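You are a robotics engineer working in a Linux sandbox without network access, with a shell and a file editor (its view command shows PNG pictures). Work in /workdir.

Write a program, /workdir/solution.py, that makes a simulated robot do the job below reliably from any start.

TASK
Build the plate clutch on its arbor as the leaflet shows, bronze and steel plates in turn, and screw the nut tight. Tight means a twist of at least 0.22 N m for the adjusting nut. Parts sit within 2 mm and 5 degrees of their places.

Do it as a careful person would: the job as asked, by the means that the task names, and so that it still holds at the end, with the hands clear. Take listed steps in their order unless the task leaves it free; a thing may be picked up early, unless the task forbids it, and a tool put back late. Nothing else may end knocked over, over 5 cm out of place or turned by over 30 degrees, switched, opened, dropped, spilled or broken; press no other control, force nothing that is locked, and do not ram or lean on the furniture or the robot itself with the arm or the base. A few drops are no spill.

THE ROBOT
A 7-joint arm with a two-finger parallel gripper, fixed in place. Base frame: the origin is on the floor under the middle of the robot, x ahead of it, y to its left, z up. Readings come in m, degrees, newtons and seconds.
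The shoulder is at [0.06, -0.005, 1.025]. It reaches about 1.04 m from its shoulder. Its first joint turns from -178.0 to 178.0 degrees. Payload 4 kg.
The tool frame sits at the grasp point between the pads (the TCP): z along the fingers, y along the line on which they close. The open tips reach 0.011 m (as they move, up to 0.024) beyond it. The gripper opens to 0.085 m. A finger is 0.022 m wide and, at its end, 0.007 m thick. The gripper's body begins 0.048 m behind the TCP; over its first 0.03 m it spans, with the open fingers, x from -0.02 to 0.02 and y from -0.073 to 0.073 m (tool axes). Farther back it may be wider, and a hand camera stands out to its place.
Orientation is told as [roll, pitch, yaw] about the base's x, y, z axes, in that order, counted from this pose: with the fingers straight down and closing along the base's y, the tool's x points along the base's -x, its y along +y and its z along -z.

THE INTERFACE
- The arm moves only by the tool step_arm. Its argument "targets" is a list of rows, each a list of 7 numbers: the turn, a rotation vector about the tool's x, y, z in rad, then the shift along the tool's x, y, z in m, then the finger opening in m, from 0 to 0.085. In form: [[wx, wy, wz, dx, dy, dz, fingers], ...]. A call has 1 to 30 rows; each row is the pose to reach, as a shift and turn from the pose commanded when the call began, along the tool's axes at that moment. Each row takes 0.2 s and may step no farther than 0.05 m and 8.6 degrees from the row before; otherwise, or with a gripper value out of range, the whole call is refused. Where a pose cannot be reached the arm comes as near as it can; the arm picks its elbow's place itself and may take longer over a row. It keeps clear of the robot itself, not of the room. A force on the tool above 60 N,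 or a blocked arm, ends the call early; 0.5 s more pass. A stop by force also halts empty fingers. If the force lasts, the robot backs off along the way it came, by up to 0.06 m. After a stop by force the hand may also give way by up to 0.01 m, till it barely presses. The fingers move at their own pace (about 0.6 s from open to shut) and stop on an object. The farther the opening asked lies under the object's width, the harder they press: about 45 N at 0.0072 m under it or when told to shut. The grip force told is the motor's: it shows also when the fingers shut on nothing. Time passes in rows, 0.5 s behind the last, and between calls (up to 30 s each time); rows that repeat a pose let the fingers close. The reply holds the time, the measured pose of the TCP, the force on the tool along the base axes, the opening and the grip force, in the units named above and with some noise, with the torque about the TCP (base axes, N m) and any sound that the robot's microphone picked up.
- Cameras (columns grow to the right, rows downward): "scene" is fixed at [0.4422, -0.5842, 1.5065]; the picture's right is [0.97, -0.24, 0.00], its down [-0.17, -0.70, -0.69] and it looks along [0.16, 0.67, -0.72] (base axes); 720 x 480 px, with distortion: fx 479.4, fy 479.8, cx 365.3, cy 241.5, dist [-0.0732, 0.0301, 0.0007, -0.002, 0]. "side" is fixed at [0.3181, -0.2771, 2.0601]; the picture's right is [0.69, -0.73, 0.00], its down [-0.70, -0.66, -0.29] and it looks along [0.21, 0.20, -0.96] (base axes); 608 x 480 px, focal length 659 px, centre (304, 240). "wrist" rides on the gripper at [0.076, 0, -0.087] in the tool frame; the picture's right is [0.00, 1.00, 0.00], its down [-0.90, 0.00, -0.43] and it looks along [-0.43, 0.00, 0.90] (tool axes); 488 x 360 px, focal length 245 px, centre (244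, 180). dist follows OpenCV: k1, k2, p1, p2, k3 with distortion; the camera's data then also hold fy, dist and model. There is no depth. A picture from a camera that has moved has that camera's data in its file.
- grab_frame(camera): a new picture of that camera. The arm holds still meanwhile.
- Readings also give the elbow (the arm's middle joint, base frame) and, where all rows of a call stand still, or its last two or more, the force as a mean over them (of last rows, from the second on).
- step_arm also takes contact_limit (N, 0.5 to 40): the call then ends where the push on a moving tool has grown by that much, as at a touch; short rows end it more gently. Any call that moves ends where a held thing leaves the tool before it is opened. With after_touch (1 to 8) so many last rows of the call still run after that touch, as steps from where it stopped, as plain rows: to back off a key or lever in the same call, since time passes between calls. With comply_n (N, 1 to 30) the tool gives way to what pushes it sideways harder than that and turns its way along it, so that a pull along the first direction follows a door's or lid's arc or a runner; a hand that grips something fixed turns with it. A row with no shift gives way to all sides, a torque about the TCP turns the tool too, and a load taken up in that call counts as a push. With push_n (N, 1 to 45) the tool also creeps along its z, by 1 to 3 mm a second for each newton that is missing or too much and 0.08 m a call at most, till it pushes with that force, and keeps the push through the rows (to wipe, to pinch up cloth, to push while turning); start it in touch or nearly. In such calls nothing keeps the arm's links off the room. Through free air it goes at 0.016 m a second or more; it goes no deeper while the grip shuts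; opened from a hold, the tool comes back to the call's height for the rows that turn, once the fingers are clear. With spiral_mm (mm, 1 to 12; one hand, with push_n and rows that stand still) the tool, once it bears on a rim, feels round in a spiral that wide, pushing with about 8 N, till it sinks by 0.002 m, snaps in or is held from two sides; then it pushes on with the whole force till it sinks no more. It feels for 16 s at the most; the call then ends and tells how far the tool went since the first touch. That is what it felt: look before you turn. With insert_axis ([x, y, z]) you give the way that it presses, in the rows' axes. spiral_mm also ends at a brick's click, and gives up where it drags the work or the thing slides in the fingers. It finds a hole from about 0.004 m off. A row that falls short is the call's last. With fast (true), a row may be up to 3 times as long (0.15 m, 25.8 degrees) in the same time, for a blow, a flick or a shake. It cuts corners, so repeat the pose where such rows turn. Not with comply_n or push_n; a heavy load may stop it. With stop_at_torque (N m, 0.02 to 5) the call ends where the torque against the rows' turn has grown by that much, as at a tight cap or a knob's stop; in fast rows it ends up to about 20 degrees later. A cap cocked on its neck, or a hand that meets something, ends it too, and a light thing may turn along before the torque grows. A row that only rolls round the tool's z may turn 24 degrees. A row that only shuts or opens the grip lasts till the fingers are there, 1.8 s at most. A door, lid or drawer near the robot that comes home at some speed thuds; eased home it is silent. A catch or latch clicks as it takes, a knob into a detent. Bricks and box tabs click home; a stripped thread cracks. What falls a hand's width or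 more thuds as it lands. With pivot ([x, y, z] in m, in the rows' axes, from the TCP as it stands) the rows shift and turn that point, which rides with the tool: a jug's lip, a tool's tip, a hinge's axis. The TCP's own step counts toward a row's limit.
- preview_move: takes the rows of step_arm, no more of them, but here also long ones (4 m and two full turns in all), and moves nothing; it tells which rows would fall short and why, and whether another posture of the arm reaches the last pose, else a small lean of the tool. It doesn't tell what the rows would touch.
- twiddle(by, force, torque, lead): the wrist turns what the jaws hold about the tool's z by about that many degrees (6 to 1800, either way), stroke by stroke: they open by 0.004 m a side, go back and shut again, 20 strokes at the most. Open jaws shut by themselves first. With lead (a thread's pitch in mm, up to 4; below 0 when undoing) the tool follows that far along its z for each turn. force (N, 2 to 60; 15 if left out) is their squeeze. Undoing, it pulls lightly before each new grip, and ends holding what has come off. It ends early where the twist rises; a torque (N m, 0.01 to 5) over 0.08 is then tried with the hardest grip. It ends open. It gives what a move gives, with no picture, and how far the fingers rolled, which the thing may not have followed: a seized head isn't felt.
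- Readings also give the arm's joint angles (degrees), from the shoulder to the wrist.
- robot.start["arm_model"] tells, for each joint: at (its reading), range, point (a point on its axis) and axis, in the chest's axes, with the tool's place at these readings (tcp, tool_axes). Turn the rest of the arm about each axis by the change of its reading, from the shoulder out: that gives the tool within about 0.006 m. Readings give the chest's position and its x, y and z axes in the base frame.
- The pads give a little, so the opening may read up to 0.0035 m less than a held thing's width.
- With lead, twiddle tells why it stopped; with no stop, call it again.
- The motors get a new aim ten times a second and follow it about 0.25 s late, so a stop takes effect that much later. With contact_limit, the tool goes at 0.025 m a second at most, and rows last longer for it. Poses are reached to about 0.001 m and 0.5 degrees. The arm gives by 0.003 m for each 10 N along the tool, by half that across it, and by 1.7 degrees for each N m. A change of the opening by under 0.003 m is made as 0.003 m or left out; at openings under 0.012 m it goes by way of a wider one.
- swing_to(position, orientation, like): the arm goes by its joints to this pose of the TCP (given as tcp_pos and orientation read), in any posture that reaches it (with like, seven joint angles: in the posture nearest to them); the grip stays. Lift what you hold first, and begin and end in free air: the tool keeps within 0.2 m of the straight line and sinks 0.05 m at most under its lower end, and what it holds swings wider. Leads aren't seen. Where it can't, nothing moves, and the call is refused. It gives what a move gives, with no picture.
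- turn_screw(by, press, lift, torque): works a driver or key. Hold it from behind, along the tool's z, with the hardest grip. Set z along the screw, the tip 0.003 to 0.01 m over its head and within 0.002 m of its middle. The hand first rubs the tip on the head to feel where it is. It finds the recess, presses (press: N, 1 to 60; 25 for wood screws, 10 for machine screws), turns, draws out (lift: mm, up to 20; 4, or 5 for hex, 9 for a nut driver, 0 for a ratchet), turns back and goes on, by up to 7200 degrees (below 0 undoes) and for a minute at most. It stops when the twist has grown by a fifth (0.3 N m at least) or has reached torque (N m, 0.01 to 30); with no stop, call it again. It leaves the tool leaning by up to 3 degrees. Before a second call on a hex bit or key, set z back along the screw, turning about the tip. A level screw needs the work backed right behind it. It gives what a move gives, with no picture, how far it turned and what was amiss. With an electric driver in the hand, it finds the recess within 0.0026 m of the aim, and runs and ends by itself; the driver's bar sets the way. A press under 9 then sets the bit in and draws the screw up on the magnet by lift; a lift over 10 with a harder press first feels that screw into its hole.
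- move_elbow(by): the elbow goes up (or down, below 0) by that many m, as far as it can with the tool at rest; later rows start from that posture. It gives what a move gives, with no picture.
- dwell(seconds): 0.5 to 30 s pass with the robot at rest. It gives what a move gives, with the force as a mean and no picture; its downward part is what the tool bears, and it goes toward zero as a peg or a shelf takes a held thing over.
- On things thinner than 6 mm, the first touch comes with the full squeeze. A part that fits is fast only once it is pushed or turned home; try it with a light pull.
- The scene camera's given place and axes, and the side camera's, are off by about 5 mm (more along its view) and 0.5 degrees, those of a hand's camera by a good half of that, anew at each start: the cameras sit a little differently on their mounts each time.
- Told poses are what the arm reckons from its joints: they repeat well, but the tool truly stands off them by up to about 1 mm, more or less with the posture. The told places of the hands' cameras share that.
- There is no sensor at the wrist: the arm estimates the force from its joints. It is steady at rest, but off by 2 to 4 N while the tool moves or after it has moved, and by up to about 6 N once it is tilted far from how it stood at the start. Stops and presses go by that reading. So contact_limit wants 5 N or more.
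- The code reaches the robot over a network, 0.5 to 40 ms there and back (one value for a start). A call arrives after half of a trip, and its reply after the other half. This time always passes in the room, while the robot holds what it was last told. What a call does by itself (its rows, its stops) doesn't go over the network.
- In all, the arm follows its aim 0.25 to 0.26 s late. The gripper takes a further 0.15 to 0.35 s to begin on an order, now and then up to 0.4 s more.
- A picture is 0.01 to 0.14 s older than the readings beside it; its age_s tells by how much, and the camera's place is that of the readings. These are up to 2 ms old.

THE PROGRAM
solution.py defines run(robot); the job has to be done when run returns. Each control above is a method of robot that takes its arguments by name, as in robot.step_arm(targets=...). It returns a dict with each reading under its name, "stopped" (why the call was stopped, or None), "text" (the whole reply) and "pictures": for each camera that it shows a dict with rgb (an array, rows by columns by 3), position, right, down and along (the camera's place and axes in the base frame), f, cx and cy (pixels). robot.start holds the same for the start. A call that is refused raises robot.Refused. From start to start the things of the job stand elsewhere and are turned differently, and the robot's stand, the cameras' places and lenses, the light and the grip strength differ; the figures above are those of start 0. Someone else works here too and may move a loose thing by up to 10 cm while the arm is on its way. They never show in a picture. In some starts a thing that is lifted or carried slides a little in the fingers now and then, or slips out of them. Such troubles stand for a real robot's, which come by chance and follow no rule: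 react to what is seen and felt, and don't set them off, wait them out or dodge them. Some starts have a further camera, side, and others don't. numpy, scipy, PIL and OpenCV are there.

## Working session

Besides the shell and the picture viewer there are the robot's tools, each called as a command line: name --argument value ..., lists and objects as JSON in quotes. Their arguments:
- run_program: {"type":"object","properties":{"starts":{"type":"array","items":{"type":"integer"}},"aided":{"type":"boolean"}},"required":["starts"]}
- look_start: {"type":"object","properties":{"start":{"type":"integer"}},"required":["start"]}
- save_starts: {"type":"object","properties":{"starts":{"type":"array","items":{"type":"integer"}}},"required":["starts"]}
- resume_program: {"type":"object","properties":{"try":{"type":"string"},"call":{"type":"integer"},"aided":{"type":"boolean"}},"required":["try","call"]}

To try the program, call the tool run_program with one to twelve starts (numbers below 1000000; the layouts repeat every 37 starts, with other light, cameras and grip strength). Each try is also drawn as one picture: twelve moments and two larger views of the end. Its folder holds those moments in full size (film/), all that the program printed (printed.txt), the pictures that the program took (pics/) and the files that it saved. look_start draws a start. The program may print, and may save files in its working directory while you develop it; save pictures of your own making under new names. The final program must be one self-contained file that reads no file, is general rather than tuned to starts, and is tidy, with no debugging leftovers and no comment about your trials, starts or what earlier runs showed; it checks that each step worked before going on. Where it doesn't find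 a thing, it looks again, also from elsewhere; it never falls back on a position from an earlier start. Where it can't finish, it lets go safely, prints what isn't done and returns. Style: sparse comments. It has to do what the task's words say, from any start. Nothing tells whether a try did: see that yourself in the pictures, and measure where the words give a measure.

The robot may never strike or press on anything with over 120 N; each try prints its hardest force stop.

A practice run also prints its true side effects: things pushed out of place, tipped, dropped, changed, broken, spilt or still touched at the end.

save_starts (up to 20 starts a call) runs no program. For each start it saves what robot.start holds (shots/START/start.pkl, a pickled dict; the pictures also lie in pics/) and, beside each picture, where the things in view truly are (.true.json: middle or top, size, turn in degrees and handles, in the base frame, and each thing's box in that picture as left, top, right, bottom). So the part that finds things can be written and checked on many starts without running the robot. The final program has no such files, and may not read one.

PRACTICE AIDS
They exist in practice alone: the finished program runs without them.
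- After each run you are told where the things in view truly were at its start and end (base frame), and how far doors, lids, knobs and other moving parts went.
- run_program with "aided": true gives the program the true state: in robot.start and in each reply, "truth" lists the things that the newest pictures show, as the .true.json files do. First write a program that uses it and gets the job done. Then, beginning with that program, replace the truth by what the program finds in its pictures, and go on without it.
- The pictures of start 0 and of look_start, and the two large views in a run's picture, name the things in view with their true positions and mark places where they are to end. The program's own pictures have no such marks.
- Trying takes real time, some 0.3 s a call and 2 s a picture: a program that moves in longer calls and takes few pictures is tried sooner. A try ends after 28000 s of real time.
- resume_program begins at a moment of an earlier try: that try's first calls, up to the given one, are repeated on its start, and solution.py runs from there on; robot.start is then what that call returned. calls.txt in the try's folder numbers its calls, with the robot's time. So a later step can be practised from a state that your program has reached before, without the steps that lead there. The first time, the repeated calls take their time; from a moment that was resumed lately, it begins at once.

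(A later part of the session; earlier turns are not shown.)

```bash
cd /workdir; cat src/g_job*
```

```text
# ---------------------------------------------------------------- the job

USUAL_TABLE = 0.74
PEG_SEAT = 19 * MM
PEG_TOP = 25 * MM
PRONG_TOP = 71 * MM
STUD_TOP = 90 * MM
THREAD_START = 88 * MM
PITCH = 1.5
TURNING_TORQUE = 0.38
SURE_TORQUE = 0.25
PRESS = 45
PRESS_OPENING = 0.02
STROKE_STEP = 4
ON_PEGS = (WASHER, BRONZE, STEEL, COLLAR)
INSIDE_PRONGS = (HUB, STEEL, PRESSURE)
MOST_OFF_CENTRE = {HUB: 3 * MM, STEEL: 4.5 * MM, PRESSURE: 5.5 * MM, NUT: 1.5 * MM}
STACK = [(WASHER, 22), (DRUM, 26), (HUB, 38), (BRONZE, 38), (STEEL, 42), (BRONZE, 46), (STEEL, 50), (BRONZE, 54),
         (STEEL, 58), (BRONZE, 62), (PRESSURE, 66), (COLLAR, 77), (NUT, 81)]


class Job:
    def __init__(self, robot):
        self.robot = robot
        self.arm = Arm(robot)
        self.table = USUAL_TABLE
        self.arbor = self.terrain = None
        self.parts, self.pegs = [], []
        self.done = 0

    def find_arbor(self):
        for x, y in [(0.63, 0.03), (0.63, 0.25), (0.63, -0.2), (0.5, 0.0), (0.75, 0.0)]:
            score, guess = spot_arbor(self.arm.look_at(np.array([x, y, USUAL_TABLE]), 0.38), USUAL_TABLE)
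            if score > 0.35 and self.measure_arbor(guess):
                return
        raise Trouble("the arbor was not found")

    def measure_arbor(self, guess):
        """Calibrates the camera on the arbor and feels for the height of its stud."""
        arm = self.arm
        score, guess = spot_arbor(arm.look_at(guess.p, 0.28), USUAL_TABLE)
        if score < 0.35:
            return False
        views = []
        for height, heading in [(0.18, 0), (0.125, 90), (0.125, -90), (0.12, 0)]:
            arm.move(Pose(guess.raised(height).p, hand_axes(heading)))
            views.append(arm.look())
        arbor = calibrate(views, guess)
        arm.move(Pose(arbor.raised(0.15).p, hand_axes(0)))
        arm.grip(0.0)
        felt = arm.feel_down(0.07, 7)
        self.table = arm.tool.p[2] - tip_reach(0.0) - STUD_TOP
        arm.move(arm.goal.raised(0.05))
        self.arbor = calibrate(views, level(*arbor.p[:2], self.table, arbor.yaw))
        if felt and min(view.support(ARBOR, self.arbor)[0] for view in views) > 0.35:
            return True
        arm.mount[:] = 0
        return False

    def survey(self, sought=(), shift=0.0):
        """Maps the table and lists the parts; sought kinds are looked for at every height where they could lie."""
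        spots = [(-0.08, 0), (-0.08, -0.27), (0.1, -0.27), (0.1, 0), (0.1, 0.25), (-0.08, 0.25)]
        views = [self.arm.look_at(self.arbor.p + (x - shift, y * (1 + 3 * shift) + shift, 0)) for x, y in spots]
        wanted = [(part, PEG_SEAT * (part in ON_PEGS)) for part in dict(STACK)]
        wanted += [(part, height) for part in sought for height in (0.0, BOARD_TOP, PEG_TOP)
                   if (part, height) not in wanted]
        wanted = [(part, self.table + height) for part, height in wanted]
        found = agree(views, [seen for view in views for seen in sweep(view, wanted, self.arbor.p, 0.47 + 2 * shift)])
        found = [seen for seen in found if apart(seen.pose.p, self.arbor.p) > 0.02]
        self.pegs = self.pegs or [seen.pose.p for seen in found if seen.kind in ON_PEGS and seen.score > 0.5]
        self.terrain = Terrain(views, self.arbor.p)
        for point in self.pegs + [self.arbor.p]:
            self.terrain.flatten(point, 0.075, BOARD_TOP)
        self.parts = [seen for seen in found if self.terrain.surrounds(seen)]
        for seen in self.parts:
            self.terrain.flatten(seen.pose.p, seen.kind.width / 2 + 0.03, BOARD_TOP)
            self.terrain.flatten(seen.pose.p, seen.kind.width / 2 + 3 * MM, 0.0)

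    def choose(self, part):
        """The nearest of the clearest sightings of this kind, or None."""
        needed = sum(kind is part for kind, _ in STACK[self.done:])
        stock = [seen for seen in self.parts if seen.kind is part][:needed]
        return min(stock, key=lambda seen: apart(seen.pose.p, SHOULDER), default=None)

    def examine(self, part, near):
        """Measures a part whose height is not known."""
        above = np.array([min(near[0], self.arbor.p[0] + 0.1), near[1], max(near[2], self.table)])
        seen = locate([self.arm.look_at(above + (0, side, 0), 0.24) for side in (-0.07, 0.07)], part, near)
        height = max(0.0, seen.pose.p[2] - self.table)
        rest = min((0.0, BOARD_TOP, PEG_SEAT), key=lambda rest: abs(rest - height))
        if abs(rest - height) < 3 * MM and seen.pose.tilt < 5:
            seen.pose = level(*seen.pose.p[:2], self.table + rest, seen.pose.yaw)
        return seen if seen.score > 0.3 else None

    def search(self, part, near):
        sought = [part] + [fallen for fallen, right in RIGHTS_TO.items() if right is part]
        for shift in (0.0, 0.06, 0.12):
            self.survey(sought, shift)
            stock = [seen for seen in self.parts if seen.kind in sought]
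            for rough in sorted(stock, key=lambda seen: apart(seen.pose.p, near) - seen.score):
                seen = self.examine(rough.kind, rough.pose.p)
                if seen:
                    return seen
        raise Trouble(f"the {part.name} was not found")

    # ------------------------------------------------------------ handling

    def has(self, part):
        return part in dict(STACK[:self.done])

    def posts(self):
        """Everything known to stand on the table, as upright cylinders."""
        posts = [(*seen.pose.p[:2], seen.kind.width / 2 + MM, seen.pose.p[2] + seen.kind.height) for seen in self.parts]
        posts += [(*peg[:2], 11 * MM, self.table + PEG_TOP) for peg in self.pegs]
        posts += [(*self.arbor.p[:2], 8 * MM, self.table + STUD_TOP),
                  (*self.arbor.p[:2], 29 * MM, self.table + STACK[self.done][1] * MM)]
        if self.has(DRUM):
            posts += [(*self.arbor(np.r_[prong, 0])[:2], 5 * MM, self.table + PRONG_TOP)
                      for prong in polygon(4, 26.4 * MM, 45)]
        return np.array(posts)

    def aloft(self, tool, hold=None):
        """That pose of the tool at the height where it clears all the parts."""
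        lowest = lowest_tip(tool, 0.04) if hold is None else (tool @ hold.pose).p[2]
        return tool.raised(self.table + CARRY_HEIGHT - lowest)

    def go(self, target, hold=None, **options):
        stop = self.arm.reach(target, **options)
        if hold and not self.arm.holds(hold.kind):
            raise Mishap("it slipped out of the fingers")
        if stop:
            raise Mishap(stop)

    def travel(self, target, hold=None, **options):
        """Crosses the table no farther out than the arbor, which keeps the hand off the leaflet."""
        limit = apart(self.arbor.p, SHOULDER) + 0.08
        for end in (self.arm.goal, target):
            beyond = apart(end.p, SHOULDER) - limit
            if beyond > 0 and apart(self.arm.goal.p, target.p) > 0.1:
                self.go(end.shifted(beyond * unit((SHOULDER - end.p) * (1, 1, 0))), hold, **options)
        self.go(target, hold, **options)

    def withdraw(self):
        """Lets go of whatever is held and lifts the hand straight up."""
        arm = self.arm
        if arm.fingers == 0:
            arm.grip(arm.reply["opening"] + 9 * MM)
        above = self.aloft(arm.goal)
        if above.p[2] > arm.goal.p[2]:
            arm.move(above, step=0.02)

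    def let_go(self):
        """Withdraws, after setting down straight below whatever is still in the fingers."""
        arm = self.arm
        if arm.fingers == 0:
            arm.grip(0.0)
            if arm.reply["opening"] > 3 * MM:
                arm.feel_down(max(0.0, lowest_tip(arm.tool, arm.reply["opening"]) - self.table))
        self.withdraw()

    def pick(self, seen, shunned):
        """Looks at the part once more, then takes hold of it."""
        arm, part = self.arm, seen.kind
        self.parts = [other for other in self.parts if not (other.kind is part and overlap(other, seen))]
        on_peg = any(np.linalg.norm(peg - seen.pose.p) < 5 * MM for peg in self.pegs)
        support = self.table + BOARD_TOP if on_peg else seen.pose.p[2]
        grasp, opening = plan_grasp(seen, support, self.terrain, self.posts(), shunned)
        if arm.contorted:
            self.go(HOME)
            arm.unfold()
        self.travel(self.aloft(grasp), fingers=WIDE_OPEN)
        view = arm.look()
        seen = settle(view, part, seen.pose, 12)
        if seen.score < 0.22:
            raise Mishap("it is no longer where it was seen")
        if part is NUT and view.support(NUT_BOSS, seen.pose)[0] > 0.18:
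            seen = settle(view, UPTURNED_NUT, seen.pose)
        grasp, opening = plan_grasp(seen, support, self.terrain, self.posts(), shunned)
        self.go(self.aloft(grasp), fingers=opening)
        for leg in (grasp.raised(part.height + 8 * MM), grasp):
            if arm.move(leg, step=5 * MM, contact_limit=9) and arm.tool.p[2] > grasp.p[2] + 1.5 * MM:
                shunned.append(heading_of(grasp.R))
                raise Mishap("the fingers met something on the way down")
            arm.align(leg)
        return self.clasp(seen)

    def clasp(self, seen):
        """Shuts the fingers on the part. Returns it as it should sit in the tool's frame."""
        arm, part = self.arm, seen.kind
        arm.grip(0.0)
        if not arm.holds(part):
            raise Mishap("the fingers missed it")
        hold = Sighting(part, arm.tool.inverse() @ seen.pose, seen.score)
        hold.pose.p[1] -= hold.pose((0, 0, part.grip_height))[1]
        return hold

    def lift(self, hold):
        self.go(self.arm.goal.raised(0.02), hold, step=0.007)
        self.go(self.aloft(self.arm.goal, hold), hold, step=0.02)

    def set_down(self, hold):
        place = plan_rest(hold, self.terrain, self.posts(), self.arbor.p)
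        self.travel(self.aloft(place @ hold.pose.inverse(), hold), hold)
        self.arm.feel_down(CARRY_HEIGHT + 6 * MM)
        if not self.arm.holds(hold.kind):
            raise Mishap("it slipped out of the fingers")
        return Sighting(hold.kind, place, hold.score)

    def set_aside(self, hold):
        """Puts the part on a free spot of the table, to be taken with a better grip."""
        seen = self.set_down(hold)
        self.withdraw()
        return seen

    def set_right(self, hold):
        """Stands a fallen part up. A nut on its rim stays between the fingers, so that it cannot roll off."""
        if hold.pose.tilt < RIGHTING_LEAN - 4:
            return self.set_aside(hold)
        if hold.kind is UPTURNED_NUT:
            seen = self.set_down(righted(hold))
            self.arm.grip(NUT.width + 5 * MM)
            self.go(grasp_pose(seen, self.table, seen.pose.yaw, RIGHTING_LEAN))
            hold = self.clasp(seen)
            self.lift(hold)
        return self.set_aside(righted(hold))

    def check_grip(self, hold):
        seen = fit_in_hand(self.arm.look(), hold.kind, self.arm.tool, hold.pose)
        return seen if seen.score > 0.3 else hold

    # ------------------------------------------------------------ assembling

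    def seating(self, hold, height, twist=0.0):
        """The tool's pose that has the held part on the arbor's axis and keyed to it, fingers between the prongs."""
        part = hold.kind
        yaws = self.arbor.yaw + twist + np.arange(0, 360, part.period) if part.period else [-heading_of(hold.pose.R.T)]
        tools = [level(*self.arbor.raised(height).p, yaw) @ hold.pose.inverse() for yaw in yaws]
        return min(tools, key=lambda tool: abs(heading_of(tool.R)) / 10 + self.off_gap(part, tool) + 20 * stretch(tool))

    def off_gap(self, part, tool):
        return abs(wrap(heading_of(tool.R) - self.arbor.yaw, 90)) if part in INSIDE_PRONGS else 0.0

    def awkward(self, hold, seat):
        """Whether the part cannot be put on as it is held."""
        part, tool = hold.kind, self.seating(hold, CARRY_HEIGHT)
        if tool.tilt > part.most_lean + 2 or stretch(tool) > WRIST_REACH + 0.012:
            return True
        hand = hold.pose.inverse()
        heights = np.array([[part.grip_height], [max(part.grip_height, PRONG_TOP - seat)]])
        finger_line = hand.p + hand.R[:, 2] * (heights - hand.p[2]) / hand.R[2, 2]
        off_centre = abs(finger_line @ hand.R[:, 0] - heights[:, 0] * hand.R[2, 0]).max()
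        return off_centre + 0.45 * MM * self.off_gap(part, tool) > MOST_OFF_CENTRE.get(part, np.inf)

    def height_of(self, hold):
        return (self.arm.tool @ hold.pose).p[2] - self.table

    def approach(self, hold, height, twist=0.0):
        """Brings the part down the arbor's axis to that height. Returns why it stopped, or None."""
        self.go(self.seating(hold, CARRY_HEIGHT, twist), hold)
        return self.arm.sink(self.seating(hold, height, twist))

    def lower(self, hold, seat, twist):
        """Feels the part down the arbor. Returns whether it got past its closest fit."""
        arm, part = self.arm, hold.kind
        stuck = self.approach(hold, part.entry + 2 * MM, twist)
        overhang = max(0.0, (arm.tool @ hold.pose).p[2] - lowest_tip(arm.tool, part.width))
        engaged = max(seat + 2 * MM, part.entry - 6 * MM)
        for search in (False, True)[bool(stuck):]:
            if not arm.holds(part):
                raise Mishap("it slipped out of the fingers")
            if search and self.height_of(hold) > engaged:
                arm.feel_around()
            if self.height_of(hold) > seat + overhang + MM:
                arm.feel_down(self.height_of(hold) - seat - overhang / 2 + 2 * MM)
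        return self.height_of(hold) < max(engaged, seat + overhang + MM)

    def put_on(self, hold, seat):
        """Puts the held part on the arbor. Returns None then, or else the part as it was set aside."""
        if hold.kind is NUT and apart(self.arm.tool.p, self.arbor.p) < 4 * MM and self.screw_on():
            return self.withdraw()
        self.lift(hold)
        if hold.kind in RIGHTS_TO:
            return self.set_right(hold)
        for twist in (0, 0, 2.5, -2.5):
            if self.awkward(hold, seat):
                break
            self.travel(self.seating(hold, CARRY_HEIGHT), hold)
            hold = self.check_grip(hold)
            if self.awkward(hold, seat):
                break
            if self.start_nut(hold) if hold.kind is NUT else self.lower(hold, seat, twist):
                return self.withdraw()
            self.go(self.aloft(self.arm.goal, hold), hold, step=0.01)
        return self.set_aside(hold)

    def look_at_stack(self):
        self.arm.move(Pose(self.arbor.raised(0.125).p, hand_axes(0)), WIDE_OPEN)
        return self.arm.look()

    def inspect(self, part, seat, felt):
        """The part as it sits on the arbor, or None. If it was felt going on, a fainter picture will do."""
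        place = self.arbor.raised(seat)
        seen = settle(self.look_at_stack(), part, place, 1, [0])
        if seen.score > (0.25 if felt else 0.45) and self.seated(seen, seat):
            return seen
        seen = self.examine(part, self.arbor.raised(max(seat, part.entry - 0.01)).p)
        return seen if seen and seen.pose.p[2] > place.p[2] - 2.5 * MM else None

    def seated(self, seen, seat):
        error = self.arbor.raised(seat).inverse() @ seen.pose
        return (np.linalg.norm(error.p[:2]) < 2 * MM and error.p[2] < 2 * MM and error.tilt < 5
                and (not seen.kind.period or abs(wrap(error.yaw, seen.kind.period)) < 5))

    def true_drum(self):
        """Turns the drum back by its prongs if something has knocked it round."""
        arm, place = self.arm, self.arbor.raised(dict(STACK)[DRUM] * MM)
        view = self.look_at_stack()
        drum = best_shift(view, PRONG_TIPS, [place @ level(0, 0, 0, yaw) for yaw in np.arange(-45, 45, 1.5)], 0)
        off = (place.inverse() @ drum).yaw
        if abs(off) < 2.5 or view.support(PRONG_TIPS, drum)[0] < 0.3:
            return
        grasp = Pose(self.arbor.raised(PRONG_TOP - 9 * MM + tip_reach(DRUM.width)).p,
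                     hand_axes(drum.yaw - 45 * np.sign(off)))
        arm.align(grasp.raised(0.03))
        if not arm.move(grasp, DRUM.width + 14 * MM, step=5 * MM, contact_limit=9):
            arm.grip(0.0)
            arm.move(grasp @ level(0, 0, 0, off))
        self.withdraw()

    def install(self, part, seat):
        """Brings a part of this kind to its seat, taking it anew as often as is needed."""
        seen, near, shunned = self.choose(part), self.arbor.p, []
        for attempt in range(10):
            if attempt and self.has(DRUM) and (seen is None or apart(seen.pose.p, self.arbor.p) > 0.05):
                self.true_drum()
            seen = seen or self.search(part, near)
            try:
                seen = self.put_on(self.pick(seen, shunned), seat)
                near, felt = self.arm.tool.p, True
            except (Mishap, self.robot.Refused) as mishap:
                print(f"{part.name}: {mishap}")
                seen, near, felt = None, self.arm.tool.p, False
                self.let_go()
            if seen is None and apart(near, self.arbor.p) < 0.05:
                seen = self.inspect(part, seat, felt)
                if seen and (felt if part is NUT else self.seated(seen, seat)):
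                    return
        raise Trouble(f"the {part.name} could not be put on")

    # ------------------------------------------------------------ the nut

    def swivel(self, angle):
        """Turns the held nut about the stud while bearing lightly on it."""
        arm, axis = self.arm, Pose(self.arbor.p)
        angle = np.clip(arm.roll + angle, -MOST_ROLL, MOST_ROLL) - arm.roll
        angles = np.linspace(0, angle, int(abs(angle) / 8) + 2)[1:]
        arm.follow([axis @ level(0, 0, 0, a) @ axis.inverse() @ arm.goal for a in angles], push_n=5)
        arm.take(arm.reply)

    def start_nut(self, hold):
        """Sets the nut on the stud and screws it on. Returns whether its thread took."""
        met = self.approach(hold, STUD_TOP + 2 * MM) or self.arm.feel_down(0.014, 8)
        return met and self.arm.holds(NUT) and self.screw_on()

    def screw_on(self):
        """Starts the thread and runs the nut down, unless a light pull still lifts it off."""
        arm = self.arm
        self.swivel(45)
        self.swivel(-205)
        if not arm.move(arm.goal.raised(0.016), step=2 * MM, contact_limit=8) and arm.holds(NUT):
            return False
        self.run_down(THREAD_START)
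        return True

    def run_down(self, height):
        """Twiddles the nut, whose underside is at that height, till its twist rises."""
        arm = self.arm
        arm.grip(NUT.width + 16 * MM)
        z = self.table + height + 4.5 * MM + tip_reach(NUT.width)
        for _ in range(5):
            arm.align(Pose(np.r_[self.arbor.p[:2], z], hand_axes(0)))
            stop = arm.take(self.robot.twiddle(by=1800, force=15, torque=TURNING_TORQUE, lead=PITCH))["stopped"]
            arm.fingers, z = arm.reply["opening"], arm.tool.p[2]
            if stop:
                return

    def idle_twist(self):
        """What the wrist reads while it turns in free air."""
        arm, twists = self.arm, []
        arm.reach(Pose(self.arbor.raised(0.135).p, hand_axes(70)), PRESS_OPENING)
        for _ in range(12):
            arm.move(arm.goal @ level(0, 0, 0, STROKE_STEP))
            twists.append(arm.reply["moment"][2])
        return np.mean(twists)

    def press_by(self, shift, angle=0.0):
        """Shifts the aim of the pressing hand, but not so far from the hand that the arm counts as blocked."""
        arm = self.arm
        lead = arm.goal.p + shift - arm.tool.p
        lead *= min(1.0, 0.031 / np.linalg.norm(lead))
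        return arm.move(Pose(arm.tool.p + lead, arm.goal.R @ turn("z", angle)), step=4 * MM)

    def press_and_turn(self):
        """Presses the fingertips on the nut and turns, which gives more twist than a weak grip can.

        Returns the height of the nut and the twists that it bore.
        """
        arm = self.arm
        above = Pose(self.arbor.raised(0.135).p, hand_axes(20))
        arm.reach(above, PRESS_OPENING)
        rest = arm.force
        if not (arm.sink(above.raised(-0.012)) or arm.feel_down(0.01, 8)):
            return np.inf, []
        height = lowest_tip(arm.tool, PRESS_OPENING) - NUT.height - self.table
        for _ in range(5):
            excess = arm.force - rest - PRESS * UP
            if abs(excess).max() < 3 or self.press_by(0.5 * MM * excess):
                break
        twists = []
        while len(twists) < 8 and arm.force[2] - rest[2] > PRESS / 2 and apart(arm.tool.p, above.p) < 3 * MM:
            shift = np.r_[(above.p - arm.tool.p)[:2], 0.4 * MM * (arm.force[2] - rest[2] - PRESS)]
            if self.press_by(shift, STROKE_STEP):
                break
            twists.append(arm.reply["moment"][2])
        for _ in range(3):
            if not arm.move(Pose(np.r_[arm.tool.p[:2], above.p[2]], arm.tool.R), step=8 * MM):
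                break
        return height, twists[1:]

    def tighten(self, seat):
        arm, twists = self.arm, []
        idle = self.idle_twist()
        for _ in range(14):
            height, stroke = self.press_and_turn()
            twists += stroke
            twist = np.mean(twists[-12:]) - idle if len(twists) >= 12 else None
            if height > seat + 1.5 * MM or twist is not None and twist < SURE_TORQUE / 2:
                self.run_down(min(height, THREAD_START))
                self.withdraw()
                twists = []
            elif twist is not None and twist > SURE_TORQUE:
                return
        raise Trouble("the nut could not be shown to be tight")

    def build(self):
        self.arm.unfold()
        self.find_arbor()
        self.survey()
        for part, seat in STACK[self.done:]:
            self.install(part, seat * MM)
            if part is NUT:
                self.tighten(seat * MM)
            self.done += 1

    def clear_off(self):
        self.let_go()
        self.arm.move(self.arm.goal.raised(0.05), WIDE_OPEN)
```

```bash
cd /workdir; cat src/c_view* src/d_find* src/h_run*; cat tail_log.py inj.py lg.py mkr.py mk.sh sh.py
```

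```text
# ---------------------------------------------------------------- pictures and edge fitting

def lookup(image, uv):
    flat = uv.reshape(-1, uv.shape[-2], 2).astype(np.float32)
    values = cv2.remap(image, flat, None, cv2.INTER_LINEAR)
    return values.reshape(uv.shape[:-1] + image.shape[2:])


def gradients(image):
    smooth = cv2.GaussianBlur(image, (0, 0), 0.6)
    return (cv2.Scharr(smooth, -1, 1, 0) / 32, cv2.Scharr(smooth, -1, 0, 1) / 32,
            1.5 + 0.025 * smooth.mean(2))


def edge_field(gx, gy, floor):
    """Edge direction as a doubled angle, of length 1 on a clear edge and 0 on a plain surface."""
    xx, yy, xy = (gx * gx).sum(2), (gy * gy).sum(2), (gx * gy).sum(2)
    return np.dstack([xx - yy, 2 * xy]) / (xx + yy + 6 * floor ** 2)[..., None]


def doubled(normal):
    return np.stack([normal[..., 0] ** 2 - normal[..., 1] ** 2, 2 * normal[..., 0] * normal[..., 1]], -1)


def colour_masks(rgb):
    """Sorts the pixels by colour, with the green table top as the reference for the camera's cast."""
    smooth = cv2.GaussianBlur(rgb, (0, 0), 0.8) + 3
    red, blue = np.log(smooth[..., 0] / smooth[..., 1]), np.log(smooth[..., 2] / smooth[..., 1])
    light = smooth.mean(2)
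    table = (red + blue < -0.26) & (abs(red - blue) < 0.4) & (light > 25)
    table_light = 90
    if table.sum() > 2000:
        red, blue = red - np.median(red[table]) - 0.24, blue - np.median(blue[table]) - 0.19
        table_light = np.median(light[table])
    grey = (abs(red - 0.04) < 0.12) & (abs(blue + 0.09) < 0.14)
    masks = dict(green=(red < -0.12) & (blue < -0.07) & (blue > -0.4) & (light > 20),
                 blue=(blue > 0.12) & (red < 0), red=(red > 0.15) & (red + blue > 0),
                 brass=(blue < -0.18) & (red > -0.06) & (red + blue < -0.1) & (light > 0.8 * table_light),
                 metal=grey & (light > 0.7 * table_light), dark=grey & (light < 1.2 * table_light))
    return {name: mask.astype(np.float32) for name, mask in masks.items()}


class View:
    """A wrist picture. `mount` is the correction to the camera's told place, shared by all views."""

    def __init__(self, picture, mount, hand):
        axes = np.array([picture["right"], picture["down"], picture["along"]]).T
        self.told = Pose(np.array(picture["position"], float), Rotation.from_matrix(axes).as_matrix())
        self.mount = mount
        self.focal = picture["f"]
        self.centre = np.array([picture["cx"], picture["cy"]]) - 0.5
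        self.rgb = picture["rgb"].astype(np.float32)
        self.clear = np.zeros(self.rgb.shape[:2], np.float32)
        self.clear[3:-3, 3:-3] = 1
        for solid in hand:
            self.hide(solid)
        self.gx, self.gy, self.floor = gradients(self.rgb)
        self.edges = edge_field(self.gx, self.gy, self.floor) * self.clear[..., None]
        self.colours = colour_masks(self.rgb)

    @property
    def camera(self):
        return self.told.nudged(self.mount)

    def project(self, points, camera=None):
        local = (camera or self.camera).inverse()(points)
        return local[..., :2] / np.maximum(local[..., 2:], 0.01) * self.focal + self.centre

    def on_plane(self, uv, z):
        camera = self.camera
        rays = np.c_[(np.atleast_2d(uv) - self.centre) / self.focal, np.ones(np.size(uv) // 2)] @ camera.R.T
        return camera.p + rays * (z - camera.p[2]) / np.minimum(rays[:, 2:], -0.3)

    def hide(self, corners):
        outline = cv2.convexHull(np.round(self.project(corners)).astype(np.int32))
        cv2.fillConvexPoly(self.clear, outline, 0)

    def trace(self, shape, pose):
        """The shape's visible edge points, their places in the picture and their normals there."""
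        rows = shape.seen_from(pose.inverse()(self.camera.p))
        uv = self.project(pose(rows[:, :3]))
        along = unit(self.project(pose(rows[:, :3] + 1e-4 * rows[:, 3:6])) - uv)
        return rows, uv, along[:, ::-1] * (1, -1)

    def offsets(self, uv, normal, reach):
        """Distance along each normal to the nearest clear edge, and a weight for it."""
        steps = np.arange(-reach - 1, reach + 1.01, 0.5)
        line = uv[:, None] + steps[:, None] * normal[:, None]
        gx, gy = lookup(self.gx, line), lookup(self.gy, line)
        nx, ny = normal.T[:, :, None, None]
        across = np.linalg.norm(gx * nx + gy * ny, axis=2)
        along = np.linalg.norm(gx * ny - gy * nx, axis=2)
        left, middle, right = across[:, :-2], across[:, 1:-1], across[:, 2:]
        quality = (across ** 2 / (across ** 2 + 4 * along ** 2 + 6 * lookup(self.floor, line) ** 2 + 1e-6))[:, 1:-1]
        merit = np.sqrt(middle) * quality * (middle >= left) * (middle > right) * np.exp(-(steps[1:-1] / reach) ** 2)
        best = np.arange(len(uv)), merit.argmax(1)
        bend = np.minimum(left[best] - 2 * middle[best] + right[best], -1e-6)
        distance = steps[1:-1][best[1]] + np.clip(0.25 * (left[best] - right[best]) / bend, -0.25, 0.25)
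        return distance, quality[best] * (merit[best] > 0) * (lookup(self.clear, uv) > 0.9)

    def support(self, shape, pose):
        """How well the picture bears out the shape there, and the share of its edges in sight."""
        _, uv, normal = self.trace(shape, pose)
        distance, weight = self.offsets(uv, normal, 1.5)
        shown = lookup(self.clear, uv) > 0.9
        return (weight * np.exp(-distance ** 2 / 1.5)).sum() / max(shown.sum(), 20), shown.mean()


def refine(views, shape, pose, slack, mount_slack=None, reaches=(3, 2.5, 2, 1.5, 1.5), axes=None):
    """Fits a pose, and with mount_slack the camera's mount too, to the edges in the views.

    slack holds the likely shifts and turns, along the given axes or else the shape's own.
    """
    mount = views[0].mount
    frame = Pose(pose.p, pose.R if axes is None else axes)
    inner = frame.inverse() @ pose
    sigma = np.r_[slack, np.zeros(6) if mount_slack is None else mount_slack]
    free = np.flatnonzero(sigma)
    x = np.r_[np.zeros(6), mount]
    for reach in reaches:
        system, wanted = [np.diag(1 / sigma[free])], [-x[free] / sigma[free]]
        for view in views:
            rows, uv, normal = view.trace(shape, frame.nudged(x) @ inner)
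            distance, weight = view.offsets(uv, normal, reach)
            weight = np.sqrt(weight / (1 + (2.5 * distance / reach) ** 2)) / 0.8
            points = inner(rows[:, :3])
            moved = [view.project(frame.nudged(y)(points), view.told.nudged(y[6:])) - uv
                     for y in x + 1e-5 * np.eye(12)[free]]
            system.append(((np.array(moved) * normal).sum(2) / 1e-5 * weight).T)
            wanted.append(distance * weight)
        x[free] += np.linalg.lstsq(np.vstack(system), np.concatenate(wanted), rcond=None)[0]
        mount[:] = x[6:]
    return frame.nudged(x) @ inner


# ---------------------------------------------------------------- finding parts

CLOSE_UP_OFFSET = np.array([0.3 * MM, 0.0, 0.0])  # edges seen at a slant between the fingers appear too near


@dataclass(eq=False)
class Sighting:
    kind: Kind
    pose: Pose
    score: float


def best_shift(view, shape, poses, span):
    """The pose, slid sideways in the picture by up to span pixels, whose edges fit best."""
    steps = np.arange(-span, span + 0.5)
    shifts = np.stack(np.meshgrid(steps, steps), -1).reshape(-1, 1, 2)
    found = []
    for pose in poses:
        _, uv, normal = view.trace(shape, pose)
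        scores = (lookup(view.edges, uv + shifts) * doubled(normal)).sum(2).mean(1)
        found.append((scores.max(), pose, shifts[scores.argmax(), 0]))
    _, pose, shift = max(found, key=lambda f: f[0])
    middle = pose(shape.rows[:, :3].mean(0))
    return pose.shifted(view.on_plane(view.project(middle) + shift, middle[2])[0] - middle)


def judge(view, part, pose):
    """From 0 to 1: how well edges and colour show this kind of part at the pose."""
    support, shown = view.support(part.shape, pose)
    face = np.c_[polygon(24, (part.width + part.bore) / 4), np.full(24, part.face)]
    uv = view.project(pose(face))
    clear = lookup(view.clear, uv)
    colour = (lookup(view.colours[part.colour], uv) * clear).sum() / max(clear.sum(), 6)
    return support * min(1.0, colour / 0.7) * min(1.0, shown / 0.6)


def settle(view, part, guess, span=3, yaws=None):
    """Fits a part that lies near the guess, at the same height and tilt."""
    if yaws is None:
        yaws = np.arange(0, part.period or 1, 5)
    pose = best_shift(view, part.shape, [guess @ level(0, 0, 0, yaw) for yaw in yaws], span)
    pose = refine([view], part.shape, pose, [2 * MM, 2 * MM, 0, 0, 0, 0.1 * bool(part.period)],
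                  reaches=(2, 1.5, 1.5), axes=np.eye(3))
    return Sighting(part, pose, judge(view, part, pose))


def locate(views, part, near):
    """Fits a part at any height from two views; it is taken to lie flat unless a tilt fits clearly better."""
    face = np.array([0, 0, part.face])

    def fit(place, tilt):
        guess = Pose(place, spin(np.r_[tilt, 0]))
        fits = [settle(view, part, guess, 16, np.arange(0, part.period or 1, 10)) for view in views]
        rays = [unit(seen.pose(face) - view.camera.p) for seen, view in zip(fits, views)]
        across = [np.eye(3) - np.outer(ray, ray) for ray in rays]
        middle = np.linalg.solve(sum(across), sum(a @ view.camera.p for a, view in zip(across, views)))
        R = max(fits, key=lambda seen: seen.score).pose.R
        slack = [2 * MM] * 3 + [0.1 * tilt.any()] * 2 + [0.15 * bool(part.period)]
        pose = refine(views, part.shape, Pose(middle - R @ face, R), slack)
        score = np.mean([judge(view, part, pose) for view in views])
        return Sighting(part, pose, score - 0.08 * tilt.any() - pose.tilt / 500)

    tilts = np.vstack([[(0, 0)], polygon(6, 0.2), polygon(8, 0.45)])
    best = max((fit(near, tilt) for tilt in tilts), key=lambda seen: seen.score)
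    return max(best, fit(best.pose(face) - face, tilts[0]), key=lambda seen: seen.score)


def fit_in_hand(view, part, tool, expected):
    """The part in the tool's frame. It may have slid across the pads and, less likely, along them or swung."""
    pinch = Pose(expected((0, 0, part.grip_height)))
    shifts = MM * np.array([(x, y, 0) for x in np.arange(-12, 12.1, 0.75) for y in (-0.6, 0, 0.6)]) @ tool.R.T

    def rough(sink, swing):
        pose = tool @ pinch @ Pose(sink * MM * UP, turn("y", swing)) @ pinch.inverse() @ expected
        rows, _, normal = view.trace(part.shape, pose)
        scores = (lookup(view.edges, view.project(pose(rows[:, :3]) + shifts[:, None])) * doubled(normal)).sum((1, 2))
        return scores.max() / np.sqrt(len(rows)), pose.shifted(shifts[scores.argmax()])

    def fine(pose, sink, swing):
        yaws = wrap(np.arange(0, part.period or 1, 5), part.period or 1)
        pose = best_shift(view, part.shape, [pose @ level(0, 0, 0, yaw) for yaw in yaws], 0)
        pose = refine([view], part.shape, pose, [2 * MM, MM, sink, 0.003, swing, 0.08 * bool(part.period)], axes=tool.R)
        evidence = view.support(part.shape, pose)[0] * np.sqrt(len(view.trace(part.shape, pose)[0]))
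        return evidence, Sighting(part, tool.inverse() @ pose, judge(view, part, pose))

    evidence, plain = fine(rough(0, 0)[1], 0.1 * MM, 0.003)
    others = sorted((rough(sink, swing) for sink in range(-6, 9, 2) for swing in range(-28, 29, 7)), key=lambda f: -f[0])
    better, other = max((fine(pose, MM, 0.05) for _, pose in others[:4]), key=lambda f: f[0])
    change = plain.pose.inverse() @ other.pose
    seen = other if better > 1.15 * evidence and (np.linalg.norm(change.p) > 2.3 * MM or change.tilt > 4) else plain
    return Sighting(part, seen.pose.shifted(CLOSE_UP_OFFSET), seen.score)


def face_kernels(part, scale):
    """Filters that answer to the rims and to the colour of a part's top face, seen from straight above."""
    rows = part.shape.rows[part.shape.rows[:, 13] < 2]
    half = int(np.hypot(*rows[:, :2].T).max() * scale) + 2
    rims = np.zeros((2 * half + 1, 2 * half + 1, 2), np.float32)
    weight = 1 / np.bincount(rows[:, 13].astype(int))[rows[:, 13].astype(int)] / 2
    yaws = np.arange(0, 360, 15)
    for yaw in yaws:
        R = turn("z", yaw)[:2, :2]
        column, row = (np.round(rows[:, :2] @ R.T * scale).astype(int) + half).T
        np.add.at(rims, (row, column), -doubled(rows[:, 3:5] @ R.T) * weight[:, None] / len(yaws))
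    radius = np.hypot(*np.mgrid[-half:half + 1, -half:half + 1]) / scale
    face = ((radius > part.bore / 2 + MM) & (radius < part.width / 2 - MM)).astype(np.float32)
    return rims, face / face.sum()


def sweep(view, wanted, centre, radius, keep=5):
    """Searches a view, within radius of centre, for (kind, underside height) pairs."""
    eye, plane = view.camera.p, np.mean([z for _, z in wanted]) + 8 * MM
    height, width = view.clear.shape
    footprint = view.on_plane(np.array([(0, 30), (width, 30), (0, height), (width, height)]), plane)[:, :2]
    low = np.maximum.reduce([footprint.min(0), centre[:2] - radius - 0.05, eye[:2] - 0.4])
    high = np.minimum.reduce([footprint.max(0), centre[:2] + radius + 0.05, eye[:2] + 0.4])
    if (high - low).min() < 0.05:
        return []
    x, y = np.meshgrid(np.arange(low[0], high[0], MM), np.arange(low[1], high[1], MM))
    grid = np.dstack([x, y, np.full_like(x, plane)])
    uv = view.project(grid)
    clear = lookup(view.clear, uv)
    edges = edge_field(*gradients(lookup(view.rgb, uv))) * (clear[..., None] > 0.9)
    found = []
    for part, z in wanted:
        zoom = (eye[2] - plane) / (eye[2] - z - part.face)
        rims, face = face_kernels(part, zoom / MM)
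        score = sum(cv2.filter2D(edges[..., k].copy(), -1, rims[..., k].copy()) for k in (0, 1))
        score *= cv2.filter2D(lookup(view.colours[part.colour], uv) * clear, -1, face)
        peaks = np.argwhere((score == cv2.dilate(score, np.ones((13, 13)))) & (score > 0.1))
        for row, column in sorted(peaks, key=lambda peak: -score[tuple(peak)])[:keep]:
            spot = eye[:2] + (grid[row, column, :2] - eye[:2]) / zoom
            if np.linalg.norm(spot - centre[:2]) < radius:
                found.append(settle(view, part, level(*spot, z), 2 if part.bore else 11))
    return found


def spot_arbor(view, table):
    """The blue patch that looks most like the arbor's foot, with its score."""
    blue = cv2.morphologyEx(view.colours["blue"] * view.clear, cv2.MORPH_CLOSE, np.ones((5, 5)))
    outlines, _ = cv2.findContours(blue.astype(np.uint8), cv2.RETR_EXTERNAL, cv2.CHAIN_APPROX_NONE)
    found = [(0.0, None)]
    for outline in outlines:
        patch = view.on_plane(outline[:, 0], table + 7 * MM)[:, :2] / MM
        middle, size, angle = cv2.minAreaRect(patch.astype(np.float32))
        if not (55 < min(size) < 110 and 75 < max(size) < 135):
            continue
        yaws = wrap(angle, 90) + np.add.outer([0, 90], [-6, -3, 0, 3, 6]).ravel()
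        pose = best_shift(view, ARBOR, [level(*np.multiply(middle, MM), table, wrap(y, 180)) for y in yaws], 12)
        pose = refine([view], ARBOR, pose, [5 * MM, 5 * MM, 5 * MM, 0, 0, 0.05])
        support, shown = view.support(ARBOR, pose)
        found.append((support * shown, pose))
    return max(found, key=lambda f: f[0])


def calibrate(views, guess):
    """Finds the camera's mount and the arbor from views that are turned about the arbor."""
    fits = [refine([view], ARBOR, best_shift(view, ARBOR, [guess], 24), [5 * MM, 5 * MM, 3 * MM, 0, 0, 0.02])
            for view in views]
    system = np.vstack([np.c_[-view.told.R, np.eye(3)[:, :2]] for view in views])
    wanted = np.concatenate([fit.p - (0, 0, guess.p[2]) for fit in fits])
    solution = np.linalg.lstsq(system, wanted, rcond=None)[0]
    views[0].mount[:3] += solution[:3]
    return refine(views, ARBOR, Pose(np.r_[solution[3:], guess.p[2]], guess.R), [2 * MM, 2 * MM, 1e-5, 0, 0, 0.02],
                  [4 * MM] * 3 + [0.008] * 3, reaches=(4, 3, 3, 2, 2, 1.5, 1.5, 1.5))


def agree(views, sightings):
    """Scores each sighting by all the views that show its place, and keeps the best on each spot."""
    kept = []
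    for seen in sorted(sightings, key=lambda s: -s.score):
        if seen.score < 0.4 or any(overlap(seen, other) for other in kept):
            continue
        showing = [view for view in views if view.support(seen.kind.shape, seen.pose)[1] > 0.85]
        scores = sorted(settle(view, seen.kind, seen.pose, 3, [0]).score for view in showing)
        kept.append(Sighting(seen.kind, seen.pose, np.mean(scores[-2:] + [seen.score])))
    return sorted((seen for seen in kept if seen.score > 0.45), key=lambda s: -s.score)


def overlap(a, b):
    return np.linalg.norm((a.pose.p - b.pose.p)[:2]) < 0.4 * (a.kind.width + b.kind.width)



def run(robot):
    job = Job(robot)
    try:
        job.build()
        print("The clutch is built and its nut is tight.")
    except (Trouble, robot.Refused) as trouble:
        print(f"Stopped: {trouble}. Not done: {', '.join(part.name for part, _ in STACK[job.done:])}.")
    finally:
        job.clear_off()


_run = run
def run(robot):
    import pickle, traceback, time
    log = open('log.txt', 'w'); pics = []; calls = []; T = [None]
    TN = {'clutch washer':WASHER,'clutch drum':DRUM,'clutch hub':HUB,'bronze clutch plate':BRONZE,'steel clutch plate':STEEL,'pressure plate':PRESSURE,'thrust collar':COLLAR,'adjusting nut':NUT}
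    def L(*a): print(*a, file=log, flush=True)
    def r1(v): return np.round(np.array(v, float), 1).tolist()
    def lk(self):
        r = self.robot.grab_frame(camera='wrist'); p = dict(r['pictures']['wrist']); T[0] = r.get('truth')
        pics.append(dict(pictures={'wrist': p}, truth=r.get('truth'), state={k: self.reply[k] for k in ('tcp_pos', 'orientation', 'opening', 'clock')}))
        return View(p, self.mount, [self.tool(s) for s in hand_solids(self.reply['opening'])])
    Arm.look = lk
    def err(part, pose):
        c = pose((0, 0, part.height / 2)); best = None
        for t in T[0] or []:
            if TN.get(t['name']) is {UPTURNED_NUT: NUT, NUT_ON_EDGE: NUT, TOPPLED_HUB: HUB}.get(part, part):
                d = c - t['centre']
                if best is None or np.linalg.norm(d) < np.linalg.norm(best[0]): best = d, t
        if best is None: return ''
        return 'err %s yaw %.1f tilt %.1f/%s' % (r1(best[0] * 1000), wrap(pose.yaw - best[1]['yaw'] + 90, part.period) if part.period else 0, pose.tilt, best[1].get('tilt'))
    def st(arm):
        r = arm.reply
        return 't%.0f p%s h%.0f l%.0f F%s o%.1f' % (r['clock'], r1(np.array(r['tcp_pos']) * 1000), heading_of(arm.tool.R), arm.tool.tilt, r1(r['ft_force']), r['opening'] * 1000)
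    def patch(cls, name, after):
        f = getattr(cls, name)
        def g(self, *a, **k):
            try: out = f(self, *a, **k)
            except Mishap as m:
                L('  MISHAP in', name, m, st(self.arm if cls is Job else self)); raise
            calls.append((name, len(pics))); after(self, out, *a, **k); return out
        setattr(cls, name, g)
    J = []
    patch(Job, 'survey', lambda j, o, *a: (J.append(j), L('survey', len(pics), j.table, r1(j.arbor.p * 1000), round(j.arbor.yaw, 1), [(s.kind.name[:3], round(float(s.score), 2)) for s in j.parts])))
    patch(Job, 'pick', lambda j, o, *a: L(o.kind.name, '#%d' % (len(pics) - 1), 'score %.2f' % o.score, 'grip', j.arm.reply['gripper_force'], st(j.arm), 'J', [round(a) for a in j.arm.reply['joint angles']]))
    def cg(j, o, hold):
        pics[-1]['hold'] = (o.kind.name, hold.pose.p, hold.pose.R)
        L('  grip #%d score %.2f' % (len(pics) - 1, o.score), 'KEPT' if o is hold else '', 'moved', r1((o.pose.p - hold.pose.p) * 1000), r1(np.degrees(rotation_vector(o.pose.R @ hold.pose.R.T))), err(o.kind, j.arm.tool @ o.pose))
    patch(Job, 'check_grip', cg)
    patch(Job, 'lower', lambda j, o, hold, seat, tw: L('  lower', o, 'h %.1f seat %.0f' % (j.height_of(hold) * 1000, seat * 1000), st(j.arm)))
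    patch(Arm, 'feel_around', lambda a, o: L('  SPIRAL', a.reply['stopped'], st(a)))
    patch(Job, 'set_aside', lambda j, o, h: L('  ASIDE', r1(o.pose.p * 1000)))
    patch(Job, 'set_down', lambda j, o, h: L('    down', o.kind.name, st(j.arm)))
    patch(Job, 'examine', lambda j, o, p, n: L('  EXAMINE #%d' % (len(pics) - 1), p.name, o and (round(o.score, 2), r1(o.pose.p * 1000), err(p, o.pose))))
    def ins(j, o, p, s, f):
        pics[-1]['inspect'] = (p.name, s)
        L('  inspect #%d' % (len(pics) - 1), o and (round(float(o.score), 2), r1((o.pose.p - j.arbor.raised(s).p) * 1000), round(float(wrap(o.pose.yaw, p.period or 1)), 1), err(p, o.pose)))
    patch(Job, 'inspect', ins)
    tk = Arm.take
    def take(self, r):
        o = tk(self, r)
        if 'fingers rolled' in r: L('  twiddle', r['fingers rolled'], r['stopped'], st(self))
        return o
    Arm.take = take
    patch(Job, 'swivel', lambda j, o, a: L('      by swivel', j.arm.reply['stopped'], st(j.arm)))
    patch(Job, 'true_drum', lambda j, o: L('  TRUE_DRUM #%d' % (len(pics) - 1), [t['yaw'] for t in T[0] or [] if t['name'] == 'clutch drum'], st(j.arm)))
    patch(Arm, 'unfold', lambda a, o: a.reply['clock'] > 40 and L('  UNFOLD', st(a), a.reply['joint angles']))
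    patch(Job, 'screw_on', lambda j, o: o or L('  PULLED OFF', st(j.arm)))
    patch(Job, 'start_nut', lambda j, o, a: o or L('  START FAILED', st(j.arm)))
    def nutyaw(j):
        r = j.robot.grab_frame(camera='scene') if T[0] else {}
        return [t['yaw'] for t in r.get('truth') or [] if t['name'] == 'adjusting nut']
    patch(Job, 'press_and_turn', lambda j, o: L('  press h %.1f twist %.2fx%d' % (o[0] * 1000, np.mean(o[1] or [0]), len(o[1])), 'yaw', nutyaw(j), st(j.arm)))
    patch(Job, 'idle_twist', lambda j, o: L('  idle %.2f' % o, nutyaw(j)))
    patch(Job, 'press_by', lambda j, o, *k: L('      by', o and o[:40], r1((j.arm.goal.p - j.arm.tool.p) * 1000), j.arm.reply['moment'][2], st(j.arm)))
    patch(Arm, 'sink', lambda a, o, t: L('    sink', bool(o), r1((a.tool.p - t.p) * 1000), r1(np.degrees(rotation_vector(a.tool.R @ t.R.T)))))
    ins0 = Job.install
    def install(self, part, seat):
        L('INSTALL', part.name); return ins0(self, part, seat)
    Job.install = install
    fo = Arm.follow
    STD = ('clock', 'tcp_pos', 'orientation', 'ft_force', 'mean force', 'moment', 'opening', 'gripper_force', 'joint', 'elbow', 'chest', 'stopped', 'truth', 'stops so far')
    def follow(self, poses, **k):
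        o = fo(self, poses, **k)
        if o: L('    stop:', o[:70], st(self))
        for line in self.reply['text'].splitlines():
            if line.strip() and not line.startswith(STD): L('    text:', line[:150])
        return o
    Arm.follow = follow
    try: _run(robot)
    except Exception: L(traceback.format_exc()); raise
    finally:
        pickle.dump(dict(pics=pics, calls=calls, mount=J[0].arm.mount if J else None, arbor=(J[0].arbor.p, J[0].arbor.R) if J else None), open('log.pkl', 'wb'))

_travel = Job.travel
def travel(self, target, hold=None, **k):
    if not hasattr(self, 'rng'):
        self.rng = np.random.default_rng(int(abs(self.arbor.p).sum() * 1e7)); self.tried = set()
    if hold is not None and self.done not in self.tried and apart(target.p, self.arbor.p) < .03:
        self.tried.add(self.done)
        if self.rng.random() < (.8 if hold.kind is NUT else .3):
            r, a = (.012 if hold.kind is NUT else .04) * self.rng.random() ** 2, self.rng.random() * 6.28
            t = Pose(target.p + (r * np.cos(a), r * np.sin(a), 0), target.R @ turn('z', self.rng.normal() * 3))
            _travel(self, t, hold, **k); self.arm.grip(hold.kind.width + .012); self.arm.grip(0.0)
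            raise Mishap('test drop %.0f mm' % (r * 1000))
    return _travel(self, target, hold, **k)
Job.travel = travel
import sys,re,glob
import numpy as np
sinks=[]
for d in sorted(glob.glob(f'/workdir/runs/{sys.argv[1]}_start*')):
    print('==',d.split('/')[-1]); cur=''; press=[]; tw=[]; grip=''
    for l in open(d+'/log.txt'):
        l=l.rstrip()
        if l.startswith('INSTALL'): cur=l[8:14]; continue
        if l.startswith('      by'): continue
        if 'TRUE_DRUM' in l and (not re.search(r'\[(-?[\d.]+)\] t',l) or abs((float(re.search(r'\[(-?[\d.]+)\] t',l)[1])+45)%90-45)<2.5) and ' h-0 ' in l.replace(' h0 ',' h-0 '): continue
        if l.startswith('    down') or 'heard: thud' in l or 'EXAMINE' in l and 'None' in l: continue
        if l.startswith('  idle'): press.append(l.strip()); continue
        if l.startswith('    sink'):
            v=[float(x) for x in re.findall(r'-?\d+\.\d+',l)]; sinks.append(v)
            if 'False' in l and max(map(abs,v[:2]))<1.3 or cur=='adjust': continue
        if not l.startswith(' ') and ' grip ' in l:
            grip=l.split(' grip ')[1].split()[0]
            if float(l.split('score ')[1][:4])<.5: print(l[:110])
            continue
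        if l.startswith('  press'): press.append('%s/%s/%s'%(l.split()[2],l.split()[4],l.split()[6])); continue
        if l.startswith('  twiddle'): tw.append(l.split()[1]+('' if 'None' in l else '!' if 'torque asked' in l else '?'+l[10:70])); continue
        if l.startswith('survey'):
            if l.count('(')!=13 or ' 12 ' not in l[:11]: print(l[:50],l.count('('))
            continue
        if 'changed by as much' in l or 'left the tool' in l and cur=='adjust' and tw: continue
        if l.startswith('  grip'):
            v=[float(x) for x in re.findall(r'-?\d+\.\d+',l)]
            if 'KEPT' not in l and v[0]>.45 and max(map(abs,v[1:4]))<3 and max(map(abs,v[4:6]))<4 and (len(v)<10 or max(map(abs,v[7:9]))<2.2 and abs(v[9])<2.6): continue
        if l.startswith('  inspect') and 'None' not in l and float(l.split('(')[1][:4].rstrip(', '))>.43: continue
        if l.startswith('  lower True'):
            h,s=float(l.split()[3]),float(l.split()[5])
            if h<s+6: continue
        print(cur,re.sub(r'np.float64|stopped in |; the comm.*? t(?=\d)',' ',l.strip())[:150])
    print('grip',grip,'twiddle',*tw,'press',*press)

S=np.array(sinks); print('sink sd',S[abs(S[:,2])<1.5].std(0).round(2),'mean',S[abs(S[:,2])<1.5].mean(0).round(2))
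import sys,pickle,subprocess
run,done,last=sys.argv[1],int(sys.argv[2]),int(sys.argv[3]); extra=open(sys.argv[4]).read() if len(sys.argv)>4 else ''
d=pickle.load(open(f'runs/{run}/log.pkl','rb'))
t=open('tail_log.py').read()+f'''
def find_arbor(self):
    self.arm.mount[:] = {d['mount'].tolist()}
    self.arbor = Pose(np.array({d['arbor'][0].tolist()}), np.array({d['arbor'][1].tolist()})); self.table = self.arbor.p[2]
    self.pegs = [self.arbor.p + (x, y, PEG_SEAT) for x, y in [(-.137,.27),(-.045,.29),(-.045,.198),(.047,.29),(.047,.198),(-.045,-.2),(-.045,-.285),(.045,-.2),(.045,-.285)]]
    self.done = {done}
Job.find_arbor = find_arbor
_inst = Job.install
def inst(self, part, seat):
    if self.done > {last}: raise Trouble('test ends')
    return _inst(self, part, seat)
Job.install = inst
'''+extra
open('tail_r.py','w').write(t); subprocess.run(['./mk.sh','tail_r.py'])
#!/bin/bash
cd /workdir; cat src/[a-y]_*.py $1 > solution.py
exec(open('dev.py').read())
d=loadrun(sys.argv[1]); ims=[]
for i in sys.argv[2:]:
    v=mkview(d['pics'][int(i)],d['mount']); ims.append(label(raw(v),i))
sheet(ims,min(3,len(ims)),'v/a.png')
```

```bash
cd /workdir; ls runs | tail -12; ls runs/044*; ls runs/044*/* | head -40
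```

```text
041_start58
041_start59
042_start54
043_start54
044_start44
044_start45
044_start46
044_start47
044_start54
044_start60
044_start61
044_start62
runs/044_start44:
calls.txt
film
film.png
log.pkl
log.txt
pics
printed.txt
solution.py

runs/044_start45:
calls.txt
film
film.png
log.pkl
log.txt
pics
printed.txt
solution.py

runs/044_start46:
calls.txt
film
film.png
log.pkl
log.txt
pics
printed.txt
solution.py

runs/044_start47:
calls.txt
film
film.png
log.pkl
log.txt
pics
printed.txt
solution.py

runs/044_start54:
calls.txt
film
film.png
log.pkl
log.txt
pics
printed.txt
solution.py

runs/044_start60:
calls.txt
film
film.png
log.pkl
log.txt
pics
printed.txt
solution.py

runs/044_start61:
calls.txt
film
film.png
log.pkl
log.txt
pics
printed.txt
solution.py

runs/044_start62:
calls.txt
film
film.png
log.pkl
log.txt
pics
printed.txt
solution.py
runs/044_start44/calls.txt
runs/044_start44/film.png
runs/044_start44/log.pkl
runs/044_start44/log.txt
runs/044_start44/printed.txt
runs/044_start44/solution.py
runs/044_start45/calls.txt
runs/044_start45/film.png
runs/044_start45/log.pkl
runs/044_start45/log.txt
runs/044_start45/printed.txt
runs/044_start45/solution.py
runs/044_start46/calls.txt
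runs/044_start46/film.png
runs/044_start46/log.pkl
runs/044_start46/log.txt
runs/044_start46/printed.txt
runs/044_start46/solution.py
runs/044_start47/calls.txt
runs/044_start47/film.png
runs/044_start47/log.pkl
runs/044_start47/log.txt
runs/044_start47/printed.txt
runs/044_start47/solution.py
runs/044_start54/calls.txt
runs/044_start54/film.png
runs/044_start54/log.pkl
runs/044_start54/log.txt
runs/044_start54/printed.txt
runs/044_start54/solution.py
runs/044_start60/calls.txt
runs/044_start60/film.png
runs/044_start60/log.pkl
runs/044_start60/log.txt
runs/044_start60/printed.txt
runs/044_start60/solution.py
runs/044_start61/calls.txt
runs/044_start61/film.png
runs/044_start61/log.pkl
runs/044_start61/log.txt
```

```bash
cd /workdir; for s in 45 46 47 60; do echo == $s; grep -n -B6 "fingers missed" runs/044_start$s/log.txt | grep -v "^--" | grep -E "MISHAP in clasp|EXAMINE.*err|stop" | cut -c1-170; done
```

```text
== 45
24-  EXAMINE #29 bronze plate (np.float64(0.77), [680.3, 150.3, 757.2], 'err [0.3, 0.3, -1.8] yaw -0.1 tilt 0.0/0')
26-  EXAMINE #33 bronze plate (np.float64(0.72), [726.7, -132.0, 808.8], 'err [0.7, -0.0, -2.2] yaw 0.6 tilt 0.0/2')
65-  EXAMINE #69 bronze plate (np.float64(0.82), [659.1, -0.0, 738.2], 'err [0.1, -0.0, -1.8] yaw 0.4 tilt 0.0/0')
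77-    stop: stopped in row 6: the held thing left the tool; the commanded pose is  t565 p[728.1, -98.9, 858.7] h41 l0 F[-1.2, 1.1, -0.7] o0.0
82-  EXAMINE #105 bronze plate (np.float64(0.8), [695.8, -53.5, 738.2], 'err [0.8, 0.5, -1.8] yaw -0.2 tilt 0.0/0')
== 46
42-  EXAMINE #41 steel plate (np.float64(0.87), [688.3, -120.0, 739.2], 'err [1.3, -0.0, -0.8] yaw 1.1 tilt 0.0/180')
46-  EXAMINE #51 steel plate (np.float64(0.87), [694.5, -121.7, 739.2], 'err [1.5, -0.7, -0.8] yaw 1.1 tilt 0.0/180')
== 47
43-  EXAMINE #49 bronze plate (np.float64(0.65), [641.6, -171.5, 739.5], 'err [-1.4, 1.5, -4.5] yaw -0.2 tilt 0.0/172')
44-    stop: stopped in row 2: the force on the tool changed by as much as was aske t309 p[641.1, -170.6, 773.7] h-50 l27 F[0.8, 1.8, 1.2] o67.3
48-  EXAMINE #59 bronze plate (np.float64(0.63), [641.3, -171.7, 743.4], 'err [-1.5, 1.3, -0.7] yaw -0.1 tilt 7.5/172')
52-  EXAMINE #69 bronze plate (np.float64(0.79), [653.8, -158.5, 739.5], 'err [-1.2, 0.5, -0.5] yaw 0.4 tilt 0.0/180')
56-  EXAMINE #79 bronze plate (np.float64(0.79), [664.9, -170.6, 739.5], 'err [-1.1, 1.4, -0.5] yaw 0.1 tilt 0.0/180')
60-  EXAMINE #89 bronze plate (np.float64(0.78), [683.6, -189.8, 739.5], 'err [-1.4, 0.2, -0.5] yaw -0.1 tilt 0.0/180')
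64-  EXAMINE #99 bronze plate (np.float64(0.76), [697.5, -197.7, 739.5], 'err [-1.5, 1.3, -0.5] yaw -0.1 tilt 0.0/180')
68-  EXAMINE #109 bronze plate (np.float64(0.77), [711.7, -206.3, 739.5], 'err [-1.3, 0.7, -0.5] yaw 0.2 tilt 0.0/180')
72-  EXAMINE #119 bronze plate (np.float64(0.74), [728.0, -214.6, 739.5], 'err [-2.0, 1.4, -0.5] yaw -0.0 tilt 0.0/180')
== 60
32-  EXAMINE #53 bronze plate (np.float64(0.82), [560.6, -178.2, 739.6], 'err [-0.4, -0.2, -0.4] yaw -0.4 tilt 0.0/180')
```

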